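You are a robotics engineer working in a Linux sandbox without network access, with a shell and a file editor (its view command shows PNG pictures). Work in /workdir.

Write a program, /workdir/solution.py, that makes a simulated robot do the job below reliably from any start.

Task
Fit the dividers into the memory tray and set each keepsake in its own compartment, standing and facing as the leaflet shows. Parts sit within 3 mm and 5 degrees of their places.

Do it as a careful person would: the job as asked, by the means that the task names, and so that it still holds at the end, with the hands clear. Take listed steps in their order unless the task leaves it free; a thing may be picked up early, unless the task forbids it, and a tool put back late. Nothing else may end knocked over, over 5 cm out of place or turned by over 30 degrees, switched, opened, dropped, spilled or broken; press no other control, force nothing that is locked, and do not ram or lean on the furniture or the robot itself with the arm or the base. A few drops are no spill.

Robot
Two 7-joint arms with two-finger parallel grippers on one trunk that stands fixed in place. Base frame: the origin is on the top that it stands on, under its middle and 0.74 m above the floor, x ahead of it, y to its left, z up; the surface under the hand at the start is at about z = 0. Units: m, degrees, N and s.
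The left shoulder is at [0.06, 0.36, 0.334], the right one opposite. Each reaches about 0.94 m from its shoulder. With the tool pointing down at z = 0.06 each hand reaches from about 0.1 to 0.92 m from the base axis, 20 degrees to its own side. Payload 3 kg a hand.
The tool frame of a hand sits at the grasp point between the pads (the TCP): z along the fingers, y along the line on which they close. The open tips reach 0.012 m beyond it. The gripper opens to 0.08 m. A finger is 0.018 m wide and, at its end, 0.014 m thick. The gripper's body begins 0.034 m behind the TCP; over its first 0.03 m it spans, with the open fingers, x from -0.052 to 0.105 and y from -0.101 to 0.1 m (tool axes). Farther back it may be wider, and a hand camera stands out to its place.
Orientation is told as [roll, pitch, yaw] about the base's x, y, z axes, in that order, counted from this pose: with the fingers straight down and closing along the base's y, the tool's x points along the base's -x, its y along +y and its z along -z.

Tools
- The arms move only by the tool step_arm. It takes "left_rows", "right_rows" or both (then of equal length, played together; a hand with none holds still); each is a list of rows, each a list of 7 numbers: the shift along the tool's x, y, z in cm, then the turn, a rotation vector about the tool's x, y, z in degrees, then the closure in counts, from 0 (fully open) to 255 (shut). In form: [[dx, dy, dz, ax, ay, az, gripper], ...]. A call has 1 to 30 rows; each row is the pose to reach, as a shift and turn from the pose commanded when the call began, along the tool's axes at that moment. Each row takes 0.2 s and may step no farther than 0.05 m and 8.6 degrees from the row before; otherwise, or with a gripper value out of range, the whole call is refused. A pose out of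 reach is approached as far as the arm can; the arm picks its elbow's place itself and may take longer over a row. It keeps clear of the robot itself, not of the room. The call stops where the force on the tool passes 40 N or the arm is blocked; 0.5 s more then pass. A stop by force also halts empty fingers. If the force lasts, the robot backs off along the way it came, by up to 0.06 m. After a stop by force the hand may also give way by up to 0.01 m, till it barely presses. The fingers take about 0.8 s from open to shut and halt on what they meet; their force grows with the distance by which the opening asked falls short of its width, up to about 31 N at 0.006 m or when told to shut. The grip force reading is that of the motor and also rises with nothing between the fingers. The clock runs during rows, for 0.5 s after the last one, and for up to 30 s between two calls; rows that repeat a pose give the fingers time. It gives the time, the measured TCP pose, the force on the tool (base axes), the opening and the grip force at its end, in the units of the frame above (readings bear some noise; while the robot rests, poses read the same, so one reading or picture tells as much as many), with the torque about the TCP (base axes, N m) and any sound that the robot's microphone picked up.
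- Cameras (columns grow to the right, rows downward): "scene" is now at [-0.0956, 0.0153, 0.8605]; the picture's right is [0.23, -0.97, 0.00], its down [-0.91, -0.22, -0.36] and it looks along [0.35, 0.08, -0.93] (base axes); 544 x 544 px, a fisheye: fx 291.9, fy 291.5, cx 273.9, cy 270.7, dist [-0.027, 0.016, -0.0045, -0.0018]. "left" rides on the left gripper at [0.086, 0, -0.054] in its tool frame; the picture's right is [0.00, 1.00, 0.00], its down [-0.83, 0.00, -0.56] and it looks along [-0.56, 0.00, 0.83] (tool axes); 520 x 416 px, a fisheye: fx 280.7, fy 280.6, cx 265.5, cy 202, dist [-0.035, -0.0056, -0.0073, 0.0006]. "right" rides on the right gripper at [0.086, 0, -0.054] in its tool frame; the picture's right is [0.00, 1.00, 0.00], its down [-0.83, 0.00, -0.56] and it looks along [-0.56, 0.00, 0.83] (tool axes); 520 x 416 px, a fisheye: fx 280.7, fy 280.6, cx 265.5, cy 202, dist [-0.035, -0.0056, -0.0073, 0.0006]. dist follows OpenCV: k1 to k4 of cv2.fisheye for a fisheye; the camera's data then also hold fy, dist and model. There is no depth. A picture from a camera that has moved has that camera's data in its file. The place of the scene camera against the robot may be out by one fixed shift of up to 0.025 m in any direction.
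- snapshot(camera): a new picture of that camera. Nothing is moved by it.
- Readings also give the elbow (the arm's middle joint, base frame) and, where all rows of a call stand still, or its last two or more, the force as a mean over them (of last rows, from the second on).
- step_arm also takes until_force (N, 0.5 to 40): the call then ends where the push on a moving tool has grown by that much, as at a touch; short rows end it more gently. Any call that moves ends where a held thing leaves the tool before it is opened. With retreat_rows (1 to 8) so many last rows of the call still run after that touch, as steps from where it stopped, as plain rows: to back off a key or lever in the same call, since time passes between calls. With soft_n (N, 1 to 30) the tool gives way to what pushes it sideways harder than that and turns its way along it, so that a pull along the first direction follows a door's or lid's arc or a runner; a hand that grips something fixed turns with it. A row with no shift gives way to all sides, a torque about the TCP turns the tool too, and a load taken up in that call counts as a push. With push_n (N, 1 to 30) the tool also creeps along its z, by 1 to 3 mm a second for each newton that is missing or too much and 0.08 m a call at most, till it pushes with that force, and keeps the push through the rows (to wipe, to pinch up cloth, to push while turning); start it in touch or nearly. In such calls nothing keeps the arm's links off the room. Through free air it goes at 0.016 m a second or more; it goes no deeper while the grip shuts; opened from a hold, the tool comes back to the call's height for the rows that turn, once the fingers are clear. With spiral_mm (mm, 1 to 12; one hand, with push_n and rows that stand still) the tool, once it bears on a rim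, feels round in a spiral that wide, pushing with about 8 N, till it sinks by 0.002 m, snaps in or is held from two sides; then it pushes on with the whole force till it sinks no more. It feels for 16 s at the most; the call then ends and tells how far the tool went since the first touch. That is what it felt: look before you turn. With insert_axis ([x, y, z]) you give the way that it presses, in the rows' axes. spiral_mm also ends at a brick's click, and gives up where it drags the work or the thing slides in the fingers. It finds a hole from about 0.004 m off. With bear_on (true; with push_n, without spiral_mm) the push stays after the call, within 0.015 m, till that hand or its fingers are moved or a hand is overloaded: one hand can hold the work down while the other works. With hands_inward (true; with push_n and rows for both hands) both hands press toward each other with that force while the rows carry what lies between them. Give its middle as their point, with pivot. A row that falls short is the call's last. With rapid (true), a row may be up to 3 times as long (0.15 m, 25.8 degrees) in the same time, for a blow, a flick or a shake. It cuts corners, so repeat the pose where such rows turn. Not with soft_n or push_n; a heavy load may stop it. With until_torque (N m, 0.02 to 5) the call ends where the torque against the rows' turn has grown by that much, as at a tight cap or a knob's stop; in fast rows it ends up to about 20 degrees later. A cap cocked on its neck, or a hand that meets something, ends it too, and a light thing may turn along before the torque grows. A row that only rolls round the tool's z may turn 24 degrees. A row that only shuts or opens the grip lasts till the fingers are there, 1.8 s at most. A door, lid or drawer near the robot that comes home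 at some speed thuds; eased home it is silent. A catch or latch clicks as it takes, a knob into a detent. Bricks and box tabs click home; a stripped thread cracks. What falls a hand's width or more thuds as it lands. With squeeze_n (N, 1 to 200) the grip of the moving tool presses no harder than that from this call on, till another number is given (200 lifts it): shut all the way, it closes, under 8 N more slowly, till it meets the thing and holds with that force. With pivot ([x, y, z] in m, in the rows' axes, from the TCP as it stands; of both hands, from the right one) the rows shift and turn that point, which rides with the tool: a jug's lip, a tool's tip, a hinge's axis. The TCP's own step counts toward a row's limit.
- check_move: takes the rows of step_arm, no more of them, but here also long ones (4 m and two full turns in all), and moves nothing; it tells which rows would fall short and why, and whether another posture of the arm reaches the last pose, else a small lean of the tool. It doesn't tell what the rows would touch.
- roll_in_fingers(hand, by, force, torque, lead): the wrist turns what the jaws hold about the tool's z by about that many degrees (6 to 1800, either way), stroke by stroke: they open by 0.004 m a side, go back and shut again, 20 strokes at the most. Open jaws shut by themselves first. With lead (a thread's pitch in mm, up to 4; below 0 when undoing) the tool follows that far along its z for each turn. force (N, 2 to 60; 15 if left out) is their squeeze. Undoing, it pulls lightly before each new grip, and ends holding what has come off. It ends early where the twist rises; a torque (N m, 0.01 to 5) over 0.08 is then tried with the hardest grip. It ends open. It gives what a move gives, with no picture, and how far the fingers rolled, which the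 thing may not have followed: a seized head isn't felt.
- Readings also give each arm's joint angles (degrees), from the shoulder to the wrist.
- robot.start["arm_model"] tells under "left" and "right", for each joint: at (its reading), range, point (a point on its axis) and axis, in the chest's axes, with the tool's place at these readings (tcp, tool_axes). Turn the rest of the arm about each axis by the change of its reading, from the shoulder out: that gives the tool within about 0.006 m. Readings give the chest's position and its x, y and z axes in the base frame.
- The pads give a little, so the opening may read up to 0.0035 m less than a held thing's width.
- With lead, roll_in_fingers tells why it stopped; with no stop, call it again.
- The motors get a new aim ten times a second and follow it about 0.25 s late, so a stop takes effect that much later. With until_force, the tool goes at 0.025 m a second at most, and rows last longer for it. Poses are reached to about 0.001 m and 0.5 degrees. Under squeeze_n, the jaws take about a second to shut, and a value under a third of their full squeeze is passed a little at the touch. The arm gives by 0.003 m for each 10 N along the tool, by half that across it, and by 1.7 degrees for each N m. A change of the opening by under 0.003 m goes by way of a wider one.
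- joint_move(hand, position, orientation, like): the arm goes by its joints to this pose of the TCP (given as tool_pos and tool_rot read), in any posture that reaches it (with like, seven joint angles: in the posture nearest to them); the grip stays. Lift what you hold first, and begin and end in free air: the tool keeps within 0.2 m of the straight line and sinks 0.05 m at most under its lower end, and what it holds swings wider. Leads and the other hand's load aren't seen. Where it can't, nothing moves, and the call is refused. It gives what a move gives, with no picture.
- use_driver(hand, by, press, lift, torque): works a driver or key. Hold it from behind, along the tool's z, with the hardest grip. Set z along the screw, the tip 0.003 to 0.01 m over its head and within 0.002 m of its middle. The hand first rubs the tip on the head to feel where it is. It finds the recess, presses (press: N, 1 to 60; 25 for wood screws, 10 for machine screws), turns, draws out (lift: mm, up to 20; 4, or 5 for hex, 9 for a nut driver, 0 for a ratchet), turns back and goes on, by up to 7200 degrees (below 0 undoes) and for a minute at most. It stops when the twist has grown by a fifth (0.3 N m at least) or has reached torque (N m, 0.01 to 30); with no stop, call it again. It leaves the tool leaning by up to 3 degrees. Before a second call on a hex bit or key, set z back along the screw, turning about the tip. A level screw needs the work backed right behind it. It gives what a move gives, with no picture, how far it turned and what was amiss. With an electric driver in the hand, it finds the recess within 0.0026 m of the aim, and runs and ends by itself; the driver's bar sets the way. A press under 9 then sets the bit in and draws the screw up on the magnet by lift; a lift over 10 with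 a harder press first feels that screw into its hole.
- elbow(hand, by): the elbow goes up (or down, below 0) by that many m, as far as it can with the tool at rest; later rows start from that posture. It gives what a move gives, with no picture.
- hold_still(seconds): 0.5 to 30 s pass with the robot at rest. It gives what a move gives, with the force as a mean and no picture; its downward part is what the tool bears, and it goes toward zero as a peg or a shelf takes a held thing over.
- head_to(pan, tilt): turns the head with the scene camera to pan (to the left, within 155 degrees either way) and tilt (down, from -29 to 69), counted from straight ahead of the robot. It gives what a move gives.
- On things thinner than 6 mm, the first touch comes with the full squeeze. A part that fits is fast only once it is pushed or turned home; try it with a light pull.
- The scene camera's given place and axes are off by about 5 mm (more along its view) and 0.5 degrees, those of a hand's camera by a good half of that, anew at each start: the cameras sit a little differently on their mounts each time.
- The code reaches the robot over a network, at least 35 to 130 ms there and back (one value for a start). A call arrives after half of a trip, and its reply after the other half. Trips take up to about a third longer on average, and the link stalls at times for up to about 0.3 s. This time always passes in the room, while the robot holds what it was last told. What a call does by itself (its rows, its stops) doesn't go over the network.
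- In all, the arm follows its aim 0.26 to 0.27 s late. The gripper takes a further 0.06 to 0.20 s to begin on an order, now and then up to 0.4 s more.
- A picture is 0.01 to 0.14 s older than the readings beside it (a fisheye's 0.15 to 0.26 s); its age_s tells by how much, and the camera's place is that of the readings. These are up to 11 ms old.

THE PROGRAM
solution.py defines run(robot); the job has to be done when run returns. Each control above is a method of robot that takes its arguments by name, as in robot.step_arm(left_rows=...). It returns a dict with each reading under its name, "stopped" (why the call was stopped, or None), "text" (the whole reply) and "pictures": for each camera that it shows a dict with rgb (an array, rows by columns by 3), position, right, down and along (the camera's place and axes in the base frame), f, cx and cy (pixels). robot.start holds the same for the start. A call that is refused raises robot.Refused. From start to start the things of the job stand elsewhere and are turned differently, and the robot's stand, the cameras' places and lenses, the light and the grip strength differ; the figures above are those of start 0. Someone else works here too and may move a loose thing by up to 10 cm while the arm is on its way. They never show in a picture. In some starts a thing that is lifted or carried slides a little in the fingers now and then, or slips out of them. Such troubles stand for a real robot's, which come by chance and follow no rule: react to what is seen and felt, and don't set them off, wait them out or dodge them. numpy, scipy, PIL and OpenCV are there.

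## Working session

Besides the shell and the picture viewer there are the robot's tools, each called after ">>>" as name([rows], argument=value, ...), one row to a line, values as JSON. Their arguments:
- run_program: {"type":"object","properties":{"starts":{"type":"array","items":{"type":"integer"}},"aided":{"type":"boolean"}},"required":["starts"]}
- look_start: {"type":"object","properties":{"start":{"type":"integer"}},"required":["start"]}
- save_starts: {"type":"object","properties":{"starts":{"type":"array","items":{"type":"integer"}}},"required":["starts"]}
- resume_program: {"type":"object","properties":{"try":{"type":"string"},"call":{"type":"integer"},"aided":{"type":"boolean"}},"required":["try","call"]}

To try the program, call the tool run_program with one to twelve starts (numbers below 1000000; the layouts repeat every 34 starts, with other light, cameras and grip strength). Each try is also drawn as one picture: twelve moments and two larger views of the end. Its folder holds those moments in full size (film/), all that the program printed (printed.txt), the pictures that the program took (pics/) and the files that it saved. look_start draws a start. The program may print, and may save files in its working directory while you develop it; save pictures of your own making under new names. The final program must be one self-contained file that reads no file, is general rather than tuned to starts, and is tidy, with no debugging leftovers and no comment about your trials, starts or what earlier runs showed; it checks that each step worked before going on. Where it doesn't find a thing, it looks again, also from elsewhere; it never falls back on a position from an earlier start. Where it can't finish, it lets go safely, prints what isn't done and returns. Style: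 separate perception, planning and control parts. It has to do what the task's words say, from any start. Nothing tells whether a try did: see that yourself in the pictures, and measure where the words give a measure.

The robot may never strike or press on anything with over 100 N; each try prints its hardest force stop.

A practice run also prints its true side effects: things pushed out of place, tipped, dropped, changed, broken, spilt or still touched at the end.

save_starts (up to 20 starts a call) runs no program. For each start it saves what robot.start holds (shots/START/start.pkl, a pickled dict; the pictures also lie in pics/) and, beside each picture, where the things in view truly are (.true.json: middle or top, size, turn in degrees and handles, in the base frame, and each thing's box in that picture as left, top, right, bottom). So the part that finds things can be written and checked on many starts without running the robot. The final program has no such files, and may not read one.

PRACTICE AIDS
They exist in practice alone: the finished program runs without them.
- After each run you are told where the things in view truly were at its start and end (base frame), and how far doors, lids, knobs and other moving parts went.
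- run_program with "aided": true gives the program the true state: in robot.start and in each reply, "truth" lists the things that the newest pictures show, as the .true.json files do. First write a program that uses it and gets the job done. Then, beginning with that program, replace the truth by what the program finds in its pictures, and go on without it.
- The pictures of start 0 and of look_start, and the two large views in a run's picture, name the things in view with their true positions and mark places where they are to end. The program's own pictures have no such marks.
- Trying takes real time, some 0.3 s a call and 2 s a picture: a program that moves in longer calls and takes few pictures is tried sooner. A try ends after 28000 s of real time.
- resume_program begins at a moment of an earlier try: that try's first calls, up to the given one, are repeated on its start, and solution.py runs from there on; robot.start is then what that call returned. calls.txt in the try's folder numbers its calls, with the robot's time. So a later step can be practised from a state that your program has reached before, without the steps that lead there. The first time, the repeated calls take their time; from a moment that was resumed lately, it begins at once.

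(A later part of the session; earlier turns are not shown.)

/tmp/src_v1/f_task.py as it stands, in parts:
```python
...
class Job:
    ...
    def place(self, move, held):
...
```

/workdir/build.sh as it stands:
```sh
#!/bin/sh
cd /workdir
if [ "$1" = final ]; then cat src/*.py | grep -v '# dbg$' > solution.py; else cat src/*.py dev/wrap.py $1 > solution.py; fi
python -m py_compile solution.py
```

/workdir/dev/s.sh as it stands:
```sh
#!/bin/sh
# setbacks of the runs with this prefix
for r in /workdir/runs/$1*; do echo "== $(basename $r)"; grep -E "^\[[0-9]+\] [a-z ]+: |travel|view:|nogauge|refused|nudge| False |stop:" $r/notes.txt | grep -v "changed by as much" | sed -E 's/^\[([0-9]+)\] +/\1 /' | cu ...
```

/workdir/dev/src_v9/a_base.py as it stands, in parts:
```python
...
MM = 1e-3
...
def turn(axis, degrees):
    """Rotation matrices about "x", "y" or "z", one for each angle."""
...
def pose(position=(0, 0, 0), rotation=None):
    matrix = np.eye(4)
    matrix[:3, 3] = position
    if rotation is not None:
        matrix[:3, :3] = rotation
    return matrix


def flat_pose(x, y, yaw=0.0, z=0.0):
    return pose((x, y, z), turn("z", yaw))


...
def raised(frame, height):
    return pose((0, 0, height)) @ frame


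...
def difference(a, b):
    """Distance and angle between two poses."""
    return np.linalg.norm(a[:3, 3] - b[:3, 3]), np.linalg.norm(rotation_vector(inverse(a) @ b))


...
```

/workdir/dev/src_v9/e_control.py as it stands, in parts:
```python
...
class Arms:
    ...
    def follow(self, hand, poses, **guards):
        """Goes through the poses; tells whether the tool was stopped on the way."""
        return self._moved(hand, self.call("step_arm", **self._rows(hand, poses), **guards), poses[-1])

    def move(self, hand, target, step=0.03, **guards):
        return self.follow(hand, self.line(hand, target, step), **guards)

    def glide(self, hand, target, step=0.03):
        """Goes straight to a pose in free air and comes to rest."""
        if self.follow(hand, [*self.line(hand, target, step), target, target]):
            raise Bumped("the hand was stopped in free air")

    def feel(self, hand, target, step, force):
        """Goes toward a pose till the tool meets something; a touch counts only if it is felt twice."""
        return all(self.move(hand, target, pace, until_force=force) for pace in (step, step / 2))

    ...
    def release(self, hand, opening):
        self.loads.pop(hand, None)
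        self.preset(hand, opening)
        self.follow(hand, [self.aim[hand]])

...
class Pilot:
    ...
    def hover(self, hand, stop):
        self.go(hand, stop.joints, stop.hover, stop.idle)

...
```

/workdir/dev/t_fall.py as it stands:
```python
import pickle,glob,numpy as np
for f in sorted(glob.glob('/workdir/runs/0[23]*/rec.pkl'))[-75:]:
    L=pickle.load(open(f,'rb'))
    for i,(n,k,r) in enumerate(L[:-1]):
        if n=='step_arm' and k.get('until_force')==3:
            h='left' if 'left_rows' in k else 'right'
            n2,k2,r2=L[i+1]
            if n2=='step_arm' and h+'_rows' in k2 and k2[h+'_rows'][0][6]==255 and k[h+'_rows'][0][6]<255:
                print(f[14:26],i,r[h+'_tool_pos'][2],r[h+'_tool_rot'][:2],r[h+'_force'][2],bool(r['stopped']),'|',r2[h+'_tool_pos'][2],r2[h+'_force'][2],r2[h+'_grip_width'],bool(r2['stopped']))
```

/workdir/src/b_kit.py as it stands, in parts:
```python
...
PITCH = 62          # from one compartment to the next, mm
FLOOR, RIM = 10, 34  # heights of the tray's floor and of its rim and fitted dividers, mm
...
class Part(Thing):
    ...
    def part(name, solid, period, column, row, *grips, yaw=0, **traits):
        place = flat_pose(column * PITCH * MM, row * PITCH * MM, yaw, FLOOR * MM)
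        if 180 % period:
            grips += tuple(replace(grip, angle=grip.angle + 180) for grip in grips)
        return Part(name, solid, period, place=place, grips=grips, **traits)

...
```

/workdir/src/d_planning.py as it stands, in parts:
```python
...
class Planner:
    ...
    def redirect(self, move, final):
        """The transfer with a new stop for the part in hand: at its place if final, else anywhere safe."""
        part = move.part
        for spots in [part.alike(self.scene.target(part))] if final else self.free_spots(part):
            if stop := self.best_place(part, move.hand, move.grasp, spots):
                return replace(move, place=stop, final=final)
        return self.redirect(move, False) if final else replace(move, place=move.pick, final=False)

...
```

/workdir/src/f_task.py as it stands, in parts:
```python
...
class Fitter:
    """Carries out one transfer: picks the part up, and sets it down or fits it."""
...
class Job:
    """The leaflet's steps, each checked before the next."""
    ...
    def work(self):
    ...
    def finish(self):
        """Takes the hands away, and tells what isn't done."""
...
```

```bash
cd /workdir; cat > dev/x18.py <<'E'

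def _run(robot):
    job = Job(robot); sc, arms = job.scene, job.arms
    rng = np.random.default_rng(int(abs(robot.start["left_tool_pos"][0]) * 1e4) + int(abs(robot.start["right_tool_pos"][1]) * 1e4))
    flat = [p for p in sc.parts if p.draggable]
    todo = [flat[k] for k in rng.permutation(len(flat))[:2]] + [sc.parts[rng.integers(0, 5)]]
    lift = Fitter._lift
    def dropping(self):
        lift(self)
        if self.part in todo and self.move.final:
            todo.remove(self.part); move, hand, part = self.move, self.hand, self.part
            if part.is_divider:
                stop = job.planner.redirect(move, False).place
                job.pilot.hover(hand, stop)
                arms.glide(hand, raised(stop.frame @ move.hold, 0.05) @ pose(rotation=turn("x", rng.choice([-20, 20]))))
                print("DROP", part.name)
            else:
                job.pilot.hover(hand, move.place)
                cells = [flat_pose(c * PITCH * MM, r * PITCH * MM, 0, FLOOR * MM) for c in (-1.5, -.5, .5, 1.5) for r in (-1, 0, 1)]
                cells = [c for c in cells if not any(difference(p.place, c)[0] < 0.01 for p in sc.parts[5:] if p.fitted or p is part) and difference(part.place, c)[0] < 0.14]
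                cell = cells[rng.integers(0, len(cells))]
                at = sc.tray.pose @ cell @ pose((*rng.uniform(-6, 6, 2), 0))
                goal = pose((at - move.place.frame)[:3, 3] + (0, 0, 0.05)) @ move.place.frame @ flat_pose(0, 0, rng.uniform(-20, 20)) @ move.hold
                arms.glide(hand, raised(goal, 0.025)); arms.feel(hand, raised(goal, -0.022), 0.004, 4)
                print("DROP", part.name, (cell[:2, 3] / PITCH / MM).round(1))
            load = arms.loads.pop(hand)
            arms.release(hand, move.grasp.width + 0.008)
            arms.glide(hand, raised(arms.aim[hand], 0.05))
            arms.release(hand, 0); arms.loads[hand] = load; arms.follow(hand, [arms.aim[hand]])
    Fitter._lift = dropping
    try:
        job.work()
    except Setback as s:
        print("Stopped:", s)
    job.finish()
    print("fitted", "".join("+" if p.fitted else "-" for p in sc.parts))
E
cat dev/wrap.py; ./build.sh dev/x18.py
```

```text
import pickle as _pk, time as _tm, traceback as _tb
np.set_printoptions(suppress=True, linewidth=200, precision=4)
_run = run
class _Rec:
    def __init__(s, r):
        s.t0 = _tm.time(); s._r = r; s.start = r.start; s.Refused = r.Refused; s.log = [("start", {}, dict(r.start))]; s.t = {}
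    def __getattr__(s, n):
        def f(**k):
            t = _tm.time()
            if t - s.t0 > 2700: raise TimeoutError("dev limit")
            try:
                r = getattr(s._r, n)(**k)
            except s.Refused as e:
                s.log.append((n, k, "refused: " + str(e))); raise
            s.t[n] = s.t.get(n, 0) + _tm.time() - t
            s.log.append((n, k, dict(r))); return r
        return f
def run(robot):
    import builtins
    rec = _Rec(robot); t = _tm.time(); lines = []
    globals()["print"] = lambda *a: lines.append(f"[{len(rec.log) - 1}] " + " ".join(map(str, a)))
    look = Pilot.look
    def noted(job, name):
        view = look(job, name); sc = job.scene; c = view.camera
        rec.log[-1][2]["belief"] = dict(name=name, table=(sc.table.low, sc.table.high), camera=(c.mount_error.copy(), c.shift.copy(), c.tint.copy()),
            poses=[t.pose for t in (sc.tray, sc.holder, sc.leaflet, *sc.parts)], fitted=[p.fitted for p in sc.parts])
        return view
    Pilot.look = noted
    try:
        _run(rec)
    except Exception:
        lines.append(_tb.format_exc()); builtins.print(lines[-1][-600:])
    _pk.dump(rec.log, open("rec.pkl", "wb")); open("notes.txt", "w").write("\n".join(lines) + "\n")
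    builtins.print(lines[-1][-200:], "| real", round(_tm.time() - t), {k: round(v) for k, v in rec.t.items()})
```

>>> run_program(starts=[312,313,314,315,316,317], aided=true)

```text
start 312: the program ran to its end; ended at 1087 s after 770 calls; force stops 0; side effects: none; picture: runs/035_start312/film.png
truly, at the start (base frame, m): memory tray middle [0.275, 0.2, 0.017], turned -106.0 degrees; long divider middle [0.301, 0.552, 0.018], turned -73.0 degrees; long divider middle [0.341, 0.564, 0.018], turned -73.0 degrees; short divider middle [0.18, 0.516, 0.018], turned -73.0 degrees; short divider middle [0.221, 0.528, 0.018], turned -73.0 degrees; short divider middle [0.261, 0.54, 0.018], turned -73.0 degrees; beach photo block middle [0.332, -0.127, 0.009], turned 27.0 degrees; yellow star middle [0.53, 0.007, 0.008], turned 93.0 degrees; toy lighthouse middle [0.529, 0.288, 0.023], turned -116.0 degrees; toy boat middle [0.295, -0.042, 0.015], turned 77.0 degrees; brass compass middle [0.481, -0.06, 0.008], turned -160.0 degrees; heart keepsake middle [0.385, -0.238, 0.008], turned 32.0 degrees; toy beach hut middle [0.377, 0.395, 0.017], turned -90.0 degrees; sand bottle middle [0.183, -0.097, 0.021], turned 49.0 degrees; sunset photo block middle [0.212, -0.003, 0.009], turned 141.0 degrees; toy pail middle [0.254, -0.153, 0.014], turned -48.0 degrees
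truly, at the end (base frame, m): memory tray middle [0.274, 0.202, 0.017], turned -106.0 degrees; long divider middle [0.244, 0.21, 0.022], turned 74.0 degrees; long divider middle [0.303, 0.193, 0.022], turned 74.0 degrees; short divider middle [0.291, 0.261, 0.022], turned 164.0 degrees; short divider middle [0.274, 0.201, 0.022], turned 164.0 degrees; short divider middle [0.257, 0.142, 0.022], turned 164.0 degrees; beach photo block middle [0.358, 0.274, 0.018], turned -106.0 degrees; yellow star middle [0.321, 0.155, 0.018], turned 110.0 degrees; toy lighthouse middle [0.307, 0.095, 0.033], turned -156.0 degrees; toy boat middle [0.298, 0.291, 0.025], turned -106.0 degrees; brass compass middle [0.282, 0.232, 0.018], turned -106.0 degrees; heart keepsake middle [0.265, 0.172, 0.018], turned -105.0 degrees; toy beach hut middle [0.247, 0.112, 0.026], turned 74.0 degrees; sand bottle middle [0.239, 0.307, 0.03], turned -81.0 degrees; sunset photo block middle [0.224, 0.248, 0.018], turned -106.0 degrees; toy pail middle [0.204, 0.188, 0.023], turned -132.0 degrees
[770] fitted +++++++++++++++ | real 697 {'head_to': 0, 'joint_move': 147, 'snapshot': 109, 'step_arm': 278, 'check_move': 8, 'hold_still': 13}

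start 313: the program ran to its end; ended at 990 s after 703 calls; force stops 0; side effects: none; picture: runs/035_start313/film.png
truly, at the start (base frame, m): memory tray middle [0.305, 0.181, 0.017], turned -177.0 degrees; long divider middle [0.4, 0.519, 0.018], turned -67.0 degrees; long divider middle [0.439, 0.536, 0.018], turned -67.0 degrees; short divider middle [0.284, 0.471, 0.018], turned -67.0 degrees; short divider middle [0.322, 0.487, 0.018], turned -67.0 degrees; short divider middle [0.361, 0.503, 0.018], turned -67.0 degrees; beach photo block middle [0.292, -0.337, 0.009], turned 120.0 degrees; yellow star middle [0.405, -0.023, 0.008], turned -91.0 degrees; toy lighthouse middle [0.379, -0.294, 0.023], turned -149.0 degrees; toy boat middle [0.532, 0.028, 0.015], turned -148.0 degrees; brass compass middle [0.532, 0.143, 0.008], turned -122.0 degrees; heart keepsake middle [0.262, 0.014, 0.008], turned 37.0 degrees; toy beach hut middle [0.475, -0.131, 0.017], turned -122.0 degrees; sand bottle middle [0.246, -0.048, 0.021], turned 99.0 degrees; sunset photo block middle [0.181, -0.019, 0.009], turned -36.0 degrees; toy pail middle [0.221, -0.183, 0.014], turned 177.0 degrees
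truly, at the end (base frame, m): memory tray middle [0.307, 0.182, 0.017], turned -177.0 degrees; long divider middle [0.309, 0.151, 0.022], turned 3.0 degrees; long divider middle [0.305, 0.213, 0.022], turned -177.0 degrees; short divider middle [0.369, 0.185, 0.022], turned 93.0 degrees; short divider middle [0.307, 0.182, 0.022], turned -87.0 degrees; short divider middle [0.245, 0.178, 0.022], turned 93.0 degrees; beach photo block middle [0.404, 0.126, 0.018], turned -177.0 degrees; yellow star middle [0.281, 0.118, 0.018], turned -105.0 degrees; toy lighthouse middle [0.218, 0.114, 0.033], turned -55.0 degrees; toy boat middle [0.401, 0.186, 0.025], turned 3.0 degrees; brass compass middle [0.337, 0.185, 0.018], turned 3.0 degrees; heart keepsake middle [0.276, 0.18, 0.018], turned -178.0 degrees; toy beach hut middle [0.215, 0.177, 0.026], turned 4.0 degrees; sand bottle middle [0.397, 0.25, 0.03], turned 102.0 degrees; sunset photo block middle [0.334, 0.246, 0.018], turned -177.0 degrees; toy pail middle [0.272, 0.241, 0.023], turned 135.0 degrees
[703] fitted +++++++++++++++ | real 639 {'head_to': 0, 'joint_move': 140, 'snapshot': 107, 'step_arm': 242, 'check_move': 7, 'hold_still': 11}

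start 314: the program ran to its end; ended at 1226 s after 844 calls; force stops 0; side effects: none; picture: runs/035_start314/film.png
truly, at the start (base frame, m): memory tray middle [0.41, 0.034, 0.017], turned 177.0 degrees; long divider middle [0.485, 0.318, 0.018], turned -102.0 degrees; long divider middle [0.526, 0.309, 0.018], turned -102.0 degrees; short divider middle [0.362, 0.344, 0.018], turned -102.0 degrees; short divider middle [0.403, 0.335, 0.018], turned -102.0 degrees; short divider middle [0.444, 0.327, 0.018], turned -102.0 degrees; beach photo block middle [0.356, -0.14, 0.009], turned 94.0 degrees; yellow star middle [0.269, 0.204, 0.008], turned 76.0 degrees; toy lighthouse middle [0.278, -0.144, 0.023], turned -144.0 degrees; toy boat middle [0.509, -0.278, 0.015], turned -89.0 degrees; brass compass middle [0.411, -0.259, 0.008], turned -24.0 degrees; heart keepsake middle [0.093, -0.094, 0.008], turned -133.0 degrees; toy beach hut middle [0.47, -0.397, 0.017], turned -50.0 degrees; sand bottle middle [0.216, -0.232, 0.021], turned 3.0 degrees; sunset photo block middle [0.006, -0.136, 0.009], turned 113.0 degrees; toy pail middle [0.423, -0.191, 0.014], turned -127.0 degrees
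truly, at the end (base frame, m): memory tray middle [0.411, 0.036, 0.017], turned 177.0 degrees; long divider middle [0.413, 0.066, 0.022], turned 177.0 degrees; long divider middle [0.41, 0.004, 0.022], turned 177.0 degrees; short divider middle [0.474, 0.033, 0.022], turned -93.0 degrees; short divider middle [0.411, 0.035, 0.022], turned -92.0 degrees; short divider middle [0.35, 0.038, 0.022], turned -92.0 degrees; beach photo block middle [0.501, -0.03, 0.018], turned 177.0 degrees; yellow star middle [0.376, -0.024, 0.018], turned 33.0 degrees; toy lighthouse middle [0.316, -0.023, 0.033], turned -126.0 degrees; toy boat middle [0.504, 0.031, 0.025], turned -3.0 degrees; brass compass middle [0.443, 0.035, 0.018], turned -3.0 degrees; heart keepsake middle [0.381, 0.037, 0.018], turned 177.0 degrees; toy beach hut middle [0.319, 0.04, 0.026], turned -3.0 degrees; sand bottle middle [0.507, 0.093, 0.03], turned 0.0 degrees; sunset photo block middle [0.445, 0.096, 0.018], turned 178.0 degrees; toy pail middle [0.385, 0.099, 0.023], turned -109.0 degrees
[844] fitted +++++++++++++++ | real 783 {'head_to': 0, 'joint_move': 159, 'snapshot': 126, 'step_arm': 282, 'check_move': 7, 'hold_still': 16}

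start 315: the program ran to its end; ended at 1095 s after 785 calls; force stops 0; side effects: none; picture: runs/035_start315/film.png
truly, at the start (base frame, m): memory tray middle [0.252, 0.117, 0.017], turned -161.0 degrees; long divider middle [0.395, 0.412, 0.018], turned -94.0 degrees; long divider middle [0.437, 0.409, 0.018], turned -94.0 degrees; short divider middle [0.269, 0.421, 0.018], turned -94.0 degrees; short divider middle [0.311, 0.418, 0.018], turned -94.0 degrees; short divider middle [0.353, 0.415, 0.018], turned -94.0 degrees; beach photo block middle [0.102, -0.209, 0.009], turned 172.0 degrees; yellow star middle [0.499, -0.219, 0.008], turned 18.0 degrees; toy lighthouse middle [0.084, -0.095, 0.023], turned 154.0 degrees; toy boat middle [0.326, -0.184, 0.015], turned 53.0 degrees; brass compass middle [0.469, -0.095, 0.008], turned -148.0 degrees; heart keepsake middle [0.232, -0.133, 0.008], turned -90.0 degrees; toy beach hut middle [0.398, -0.097, 0.017], turned 38.0 degrees; sand bottle middle [0.426, -0.296, 0.021], turned -176.0 degrees; sunset photo block middle [0.297, -0.076, 0.009], turned 90.0 degrees; toy pail middle [0.514, -0.021, 0.014], turned 160.0 degrees
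truly, at the end (base frame, m): memory tray middle [0.251, 0.117, 0.017], turned -161.0 degrees; long divider middle [0.241, 0.146, 0.022], turned 19.0 degrees; long divider middle [0.261, 0.088, 0.022], turned -161.0 degrees; short divider middle [0.31, 0.137, 0.022], turned 109.0 degrees; short divider middle [0.251, 0.117, 0.022], turned -71.0 degrees; short divider middle [0.192, 0.097, 0.022], turned -71.0 degrees; beach photo block middle [0.36, 0.089, 0.018], turned -161.0 degrees; yellow star middle [0.241, 0.049, 0.018], turned 54.0 degrees; toy lighthouse middle [0.182, 0.028, 0.033], turned 173.0 degrees; toy boat middle [0.339, 0.147, 0.025], turned 21.0 degrees; brass compass middle [0.28, 0.128, 0.018], turned -71.0 degrees; heart keepsake middle [0.222, 0.106, 0.018], turned -161.0 degrees; toy beach hut middle [0.164, 0.088, 0.026], turned 19.0 degrees; sand bottle middle [0.319, 0.207, 0.03], turned -157.0 degrees; sunset photo block middle [0.26, 0.186, 0.018], turned -161.0 degrees; toy pail middle [0.201, 0.165, 0.023], turned -116.0 degrees
[785] fitted +++++++++++++++ | real 693 {'head_to': 0, 'joint_move': 142, 'snapshot': 119, 'step_arm': 273, 'check_move': 8, 'hold_still': 15}

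start 316: the program ran to its end; ended at 1220 s after 850 calls; force stops 0; side effects: none; picture: runs/035_start316/film.png
truly, at the start (base frame, m): memory tray middle [0.336, -0.09, 0.017], turned -90.0 degrees; long divider middle [0.25, 0.204, 0.018], turned -62.0 degrees; long divider middle [0.287, 0.223, 0.018], turned -62.0 degrees; short divider middle [0.138, 0.145, 0.018], turned -62.0 degrees; short divider middle [0.176, 0.164, 0.018], turned -62.0 degrees; short divider middle [0.213, 0.184, 0.018], turned -62.0 degrees; beach photo block middle [0.14, -0.203, 0.009], turned -163.0 degrees; yellow star middle [0.178, -0.339, 0.008], turned -100.0 degrees; toy lighthouse middle [0.508, -0.011, 0.023], turned 90.0 degrees; toy boat middle [0.337, -0.459, 0.015], turned -133.0 degrees; brass compass middle [0.223, -0.44, 0.008], turned -170.0 degrees; heart keepsake middle [0.296, -0.273, 0.008], turned 7.0 degrees; toy beach hut middle [0.496, -0.262, 0.017], turned 101.0 degrees; sand bottle middle [0.501, -0.131, 0.021], turned -74.0 degrees; sunset photo block middle [0.407, -0.391, 0.009], turned 95.0 degrees; toy pail middle [0.339, -0.551, 0.014], turned -32.0 degrees
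truly, at the end (base frame, m): memory tray middle [0.334, -0.087, 0.017], turned -90.0 degrees; long divider middle [0.303, -0.087, 0.022], turned -90.0 degrees; long divider middle [0.365, -0.087, 0.022], turned -90.0 degrees; short divider middle [0.335, -0.026, 0.022], turned 180.0 degrees; short divider middle [0.334, -0.087, 0.022], turned 0.0 degrees; short divider middle [0.334, -0.149, 0.022], turned 0.0 degrees; beach photo block middle [0.398, 0.006, 0.018], turned -90.0 degrees; yellow star middle [0.398, -0.119, 0.018], turned -91.0 degrees; toy lighthouse middle [0.395, -0.18, 0.033], turned 44.0 degrees; toy boat middle [0.336, 0.005, 0.025], turned -91.0 degrees; brass compass middle [0.333, -0.057, 0.018], turned 90.0 degrees; heart keepsake middle [0.334, -0.118, 0.018], turned -91.0 degrees; toy beach hut middle [0.334, -0.18, 0.026], turned 90.0 degrees; sand bottle middle [0.273, 0.007, 0.03], turned -30.0 degrees; sunset photo block middle [0.272, -0.054, 0.018], turned -90.0 degrees; toy pail middle [0.272, -0.118, 0.023], turned 84.0 degrees
[850] fitted +++++++++++++++ | real 748 {'head_to': 0, 'joint_move': 153, 'snapshot': 124, 'step_arm': 292, 'check_move': 8, 'hold_still': 16}

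start 317: the program ran to its end; ended at 1140 s after 823 calls; force stops 0; side effects: none; picture: runs/035_start317/film.png
truly, at the start (base frame, m): memory tray middle [0.326, 0.191, 0.017], turned -82.0 degrees; long divider middle [0.467, 0.506, 0.018], turned -73.0 degrees; long divider middle [0.508, 0.518, 0.018], turned -73.0 degrees; short divider middle [0.347, 0.47, 0.018], turned -73.0 degrees; short divider middle [0.387, 0.482, 0.018], turned -73.0 degrees; short divider middle [0.427, 0.494, 0.018], turned -73.0 degrees; beach photo block middle [0.369, -0.11, 0.009], turned -34.0 degrees; yellow star middle [0.527, 0.16, 0.008], turned 61.0 degrees; toy lighthouse middle [0.488, 0.299, 0.023], turned 112.0 degrees; toy boat middle [0.522, -0.148, 0.015], turned -54.0 degrees; brass compass middle [0.422, -0.028, 0.008], turned 35.0 degrees; heart keepsake middle [0.156, 0.214, 0.008], turned -151.0 degrees; toy beach hut middle [0.221, -0.263, 0.017], turned 172.0 degrees; sand bottle middle [0.055, 0.131, 0.021], turned 35.0 degrees; sunset photo block middle [0.084, 0.0, 0.009], turned -173.0 degrees; toy pail middle [0.268, -0.01, 0.014], turned 36.0 degrees
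truly, at the end (base frame, m): memory tray middle [0.324, 0.189, 0.017], turned -82.0 degrees; long divider middle [0.354, 0.193, 0.022], turned -82.0 degrees; long divider middle [0.293, 0.184, 0.022], turned 98.0 degrees; short divider middle [0.315, 0.25, 0.022], turned -171.0 degrees; short divider middle [0.324, 0.189, 0.022], turned -172.0 degrees; short divider middle [0.333, 0.127, 0.022], turned -172.0 degrees; beach photo block middle [0.37, 0.29, 0.018], turned -80.0 degrees; yellow star middle [0.388, 0.166, 0.018], turned 134.0 degrees; toy lighthouse middle [0.399, 0.106, 0.033], turned 125.0 degrees; toy boat middle [0.311, 0.281, 0.025], turned -80.0 degrees; brass compass middle [0.319, 0.219, 0.018], turned 98.0 degrees; heart keepsake middle [0.328, 0.159, 0.018], turned -81.0 degrees; toy beach hut middle [0.338, 0.097, 0.026], turned -82.0 degrees; sand bottle middle [0.247, 0.273, 0.03], turned 46.0 degrees; sunset photo block middle [0.258, 0.211, 0.018], turned -82.0 degrees; toy pail middle [0.267, 0.148, 0.023], turned 29.0 degrees
[823] fitted +++++++++++++++ | real 739 {'head_to': 0, 'joint_move': 148, 'snapshot': 125, 'step_arm': 294, 'check_move': 8, 'hold_still': 15}
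```

```bash
cd /workdir; dev/s.sh 035; for s in 312 316; do echo == $s; grep -E "DROP|nudge| (left|right) [0-9-]|: " runs/035_start$s/notes.txt | grep -v "stop:" | cut -c1-100 | sed -n 6,60p; done; cd dev; sed -i 's/\[-75:\]/[-6:]/' t_fall.py; python t_fall.py
```

```text
== 035_start312
53 joint_move refused [-28.7   9.9  23.  123.2 130.9   5.9 -58.1] [-14.  18.  57. 146. 146. -28. -33.]
163 short divider: it slipped out of the fingers
179 short divider left 2.4 False 24 [83. 12. 12.] 0 0 90
352 beach photo: step_arm was refused: -153.8641591175563 is not a number from -150 to 150
394 star nudge right 0.6
483 stop: stopped in row 4 (right hand): the held thing left the tool; the commanded pose is now the measured one
485 compass: it slipped out of the fingers
543 heart: step_arm was refused: -158.55560404241967 is not a number from -150 to 150
557 heart nudge right 0.5
616 joint_move refused [ 14.3  21.8  61.1 148.2 136.  -27.9 -90.1] [  26.   14.   51.  127.  123.   11. -118.]
716 joint_move refused [  95.    16.   -56.4  147.7 -149.1  -26.6  -12.5] [  90.   11.  -44.  144. -113.   29.  -52.]
717 travel: the right arm didn't get where it was sent
== 035_start313
63 long divider: it slipped out of the fingers
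80 long divider left 1.7 False 24 [114.  11.  12.] 0 0 89
353 beach photo: step_arm was refused: 161.77582733423773 is not a number from -150 to 150
397 star nudge right 0.6
475 compass: it lies otherwise than was thought
492 compass: step_arm was refused: -152.4488572162469 is not a number from -150 to 150
595 sunset photo: it lies otherwise than was thought
655 pail nudge right 0.8
== 035_start314
246 short divider: it slipped out of the fingers
262 short divider right 1.9 False 24 [ 83. -11.  12.] 0 0 90
342 beach photo: it slipped out of the fingers
363 beach photo right 31.2 False 35 [21. -1. -8.] 56 35 88
403 beach photo right 14.0 False 34 [ 3.  0. 12.] 15 35 40
539 boat: it isn't where it was
601 compass: step_arm was refused: 157.17471766715133 is not a number from -150 to 150
796 pail nudge right 0.5
== 035_start315
268 short divider: it slipped out of the fingers
284 short divider left 2.1 False 24 [-83. -11.  12.] 0 0 91
364 beach photo: step_arm was refused: -162.39799276300243 is not a number from -150 to 150
410 star nudge right 1.0
519 compass: it lies otherwise than was thought
547 compass nudge right 0.5
586 heart nudge right 0.7
705 sunset photo: step_arm was refused: -162.64903025834394 is not a number from -150 to 150
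== 035_start316
168 short divider: it slipped out of the fingers
190 short divider right 1.5 False 24 [-83.  11.  12.] 0 0 89
397 beach photo: step_arm was refused: 161.93561831957211 is not a number from -150 to 150
411 star left 7.9 False 35 [-5.  2. 19.] 35 35 0
552 compass: the fingers didn't get round it
582 compass: step_arm was refused: -157.21806546495404 is not a number from -150 to 150
596 compass nudge left 0.6
758 sunset photo nudge left 0.8
801 pail nudge left 0.5
== 035_start317
184 short divider: it slipped out of the fingers
201 short divider left 2.6 False 24 [ 69. -11.  12.] 0 0 90
368 short divider: it lies otherwise than was thought
388 beach photo: step_arm was refused: -155.62239745375336 is not a number from -150 to 150
402 beach photo nudge right 0.5
429 star: step_arm was refused: 154.59978449378528 is not a number from -150 to 150
444 star nudge right 0.5
577 heart: the arm can't reach there
607 heart nudge right 0.5
688 sunset photo right 6.7 False 44 [-6.  0. 19.] 42 42 0
(x2) 768 pail nudge right 0.6
== 312
[179] short divider left 2.4 False 24 [83. 12. 12.] 0 0 90
[190]   pass left 90 [83. 12. 12.] [-8.  0. 23.] 0 3.4
[241] short divider left 10.0 True 4 [-66.   0.  23.] 30 30 0
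[291] short divider left 8.5 True 4 [-66.   0.  23.] 30 30 0
[335] beach photo right 6.4 True 34 [ 0.  0. 19.] 0 0 0
[352] beach photo: step_arm was refused: -153.8641591175563 is not a number from -150 to 150
[366] star right 4.3 True 35 [ 0.  2. 19.] 0 0 0
[394] star nudge right 0.6
[405] lighthouse left 3.6 True 22 [ 0.  0. 28.] 0 0 0
[437] boat right 3.0 True 12 [ 0.  0. 28.] 0 0 0
[470] compass right 4.5 True 36 [ 0.  0. 19.] 0 0 0
[485] compass: it slipped out of the fingers
[498] compass right 4.6 True 36 [ 0.  0. 19.] 0 0 0
[526] heart right 7.1 True 33 [ 3.  4. 19.] 0 0 0
[543] heart: step_arm was refused: -158.55560404241967 is not a number from -150 to 150
[557] heart nudge right 0.5
[568] beach hut right 3.8 True 28 [-2.  0. 38.] 15 15 0
[599] sand bottle right 8.6 True 25 [ 0.  0. 21.] 0 0 0
[636] sand bottle right 8.8 True 14 [ 0.  0. 44.] 0 0 0
[666] sunset photo right 6.0 True 34 [ 0.  0. 19.] 0 0 0
[697] pail right 8.5 True 33 [ 0.  0. 30.] 0 0 0
[717]    travel: the right arm didn't get where it was sent
== 316
[190] short divider right 1.5 False 24 [-83.  11.  12.] 0 0 89
[202]   pass right 89 [-83.  11.  12.] [-8.  0. 23.] 0 3.6
[257] short divider right 3.6 True 4 [-8.  0. 23.] 0 0 0
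[331] short divider right 4.3 True 4 [-8.  0. 23.] 0 0 0
[379] beach photo left 5.9 True 44 [ 0.  0. 19.] 0 0 0
[397] beach photo: step_arm was refused: 161.93561831957211 is not a number from -150 to 150
[411] star left 7.9 False 35 [-5.  2. 19.] 35 35 0
[437] star right 5.2 True 35 [ 0.  2. 19.] 0 0 0
[468] lighthouse left 1.5 True 22 [ 0.  0. 28.] 0 0 0
[500] boat right 7.2 True 12 [ 0.  0. 28.] 0 0 0
[538] compass left 8.9 True 36 [-4. -2. 19.] 30 30 0
[552] compass: the fingers didn't get round it
[566] compass left 6.6 True 36 [-1. -2. 19.] 15 15 0
[582] compass: step_arm was refused: -157.21806546495404 is not a number from -150 to 150
[596] compass nudge left 0.6
[607] heart left 4.5 True 33 [-3.  4. 19.] 0 0 0
[635] beach hut left 1.9 True 28 [ 0.  0. 38.] 0 0 0
[664] beach hut left 2.2 True 28 [ 0.  0. 38.] 0 0 0
[692] sand bottle right 2.7 True 25 [ 0.  0. 21.] 0 0 0
[725] sunset photo left 7.7 True 44 [ 2. -0. 19.] 15 15 0
[758] sunset photo nudge left 0.8
[769] pail right 7.7 True 33 [ 0.  0. 30.] 0 0 0
[801] pail nudge left 0.5
035_start312 187 0.0127 [0.2, 0.1] 0.0 False | 0.0128 -0.1 0.0232 False
035_start313 89 0.0131 [0.1, -0.1] -0.8 False | 0.013 0.0 0.0231 False
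035_start314 271 0.0133 [0.2, 0.1] -0.1 False | 0.0132 -0.7 0.0229 False
035_start315 296 0.0136 [0.0, 0.0] -0.4 False | 0.0136 -0.9 0.0229 False
035_start316 199 0.0122 [0.0, 0.0] -0.2 True | 0.0124 0.7 0.0225 False
035_start317 211 0.0139 [0.1, -0.1] 0.0 False | 0.0139 0.4 0.0227 False
```

```bash
cd /workdir; python - <<'E'
s=open('dev/x18.py').read()
s=s.replace("rng.uniform(-6, 6, 2)","rng.uniform(-0.006, 0.006, 2)").replace(" + [sc.parts[rng.integers(0, 5)]]","")
open('dev/x18.py','w').write(s)
E
./build.sh dev/x18.py
```

```text
(no output)
```

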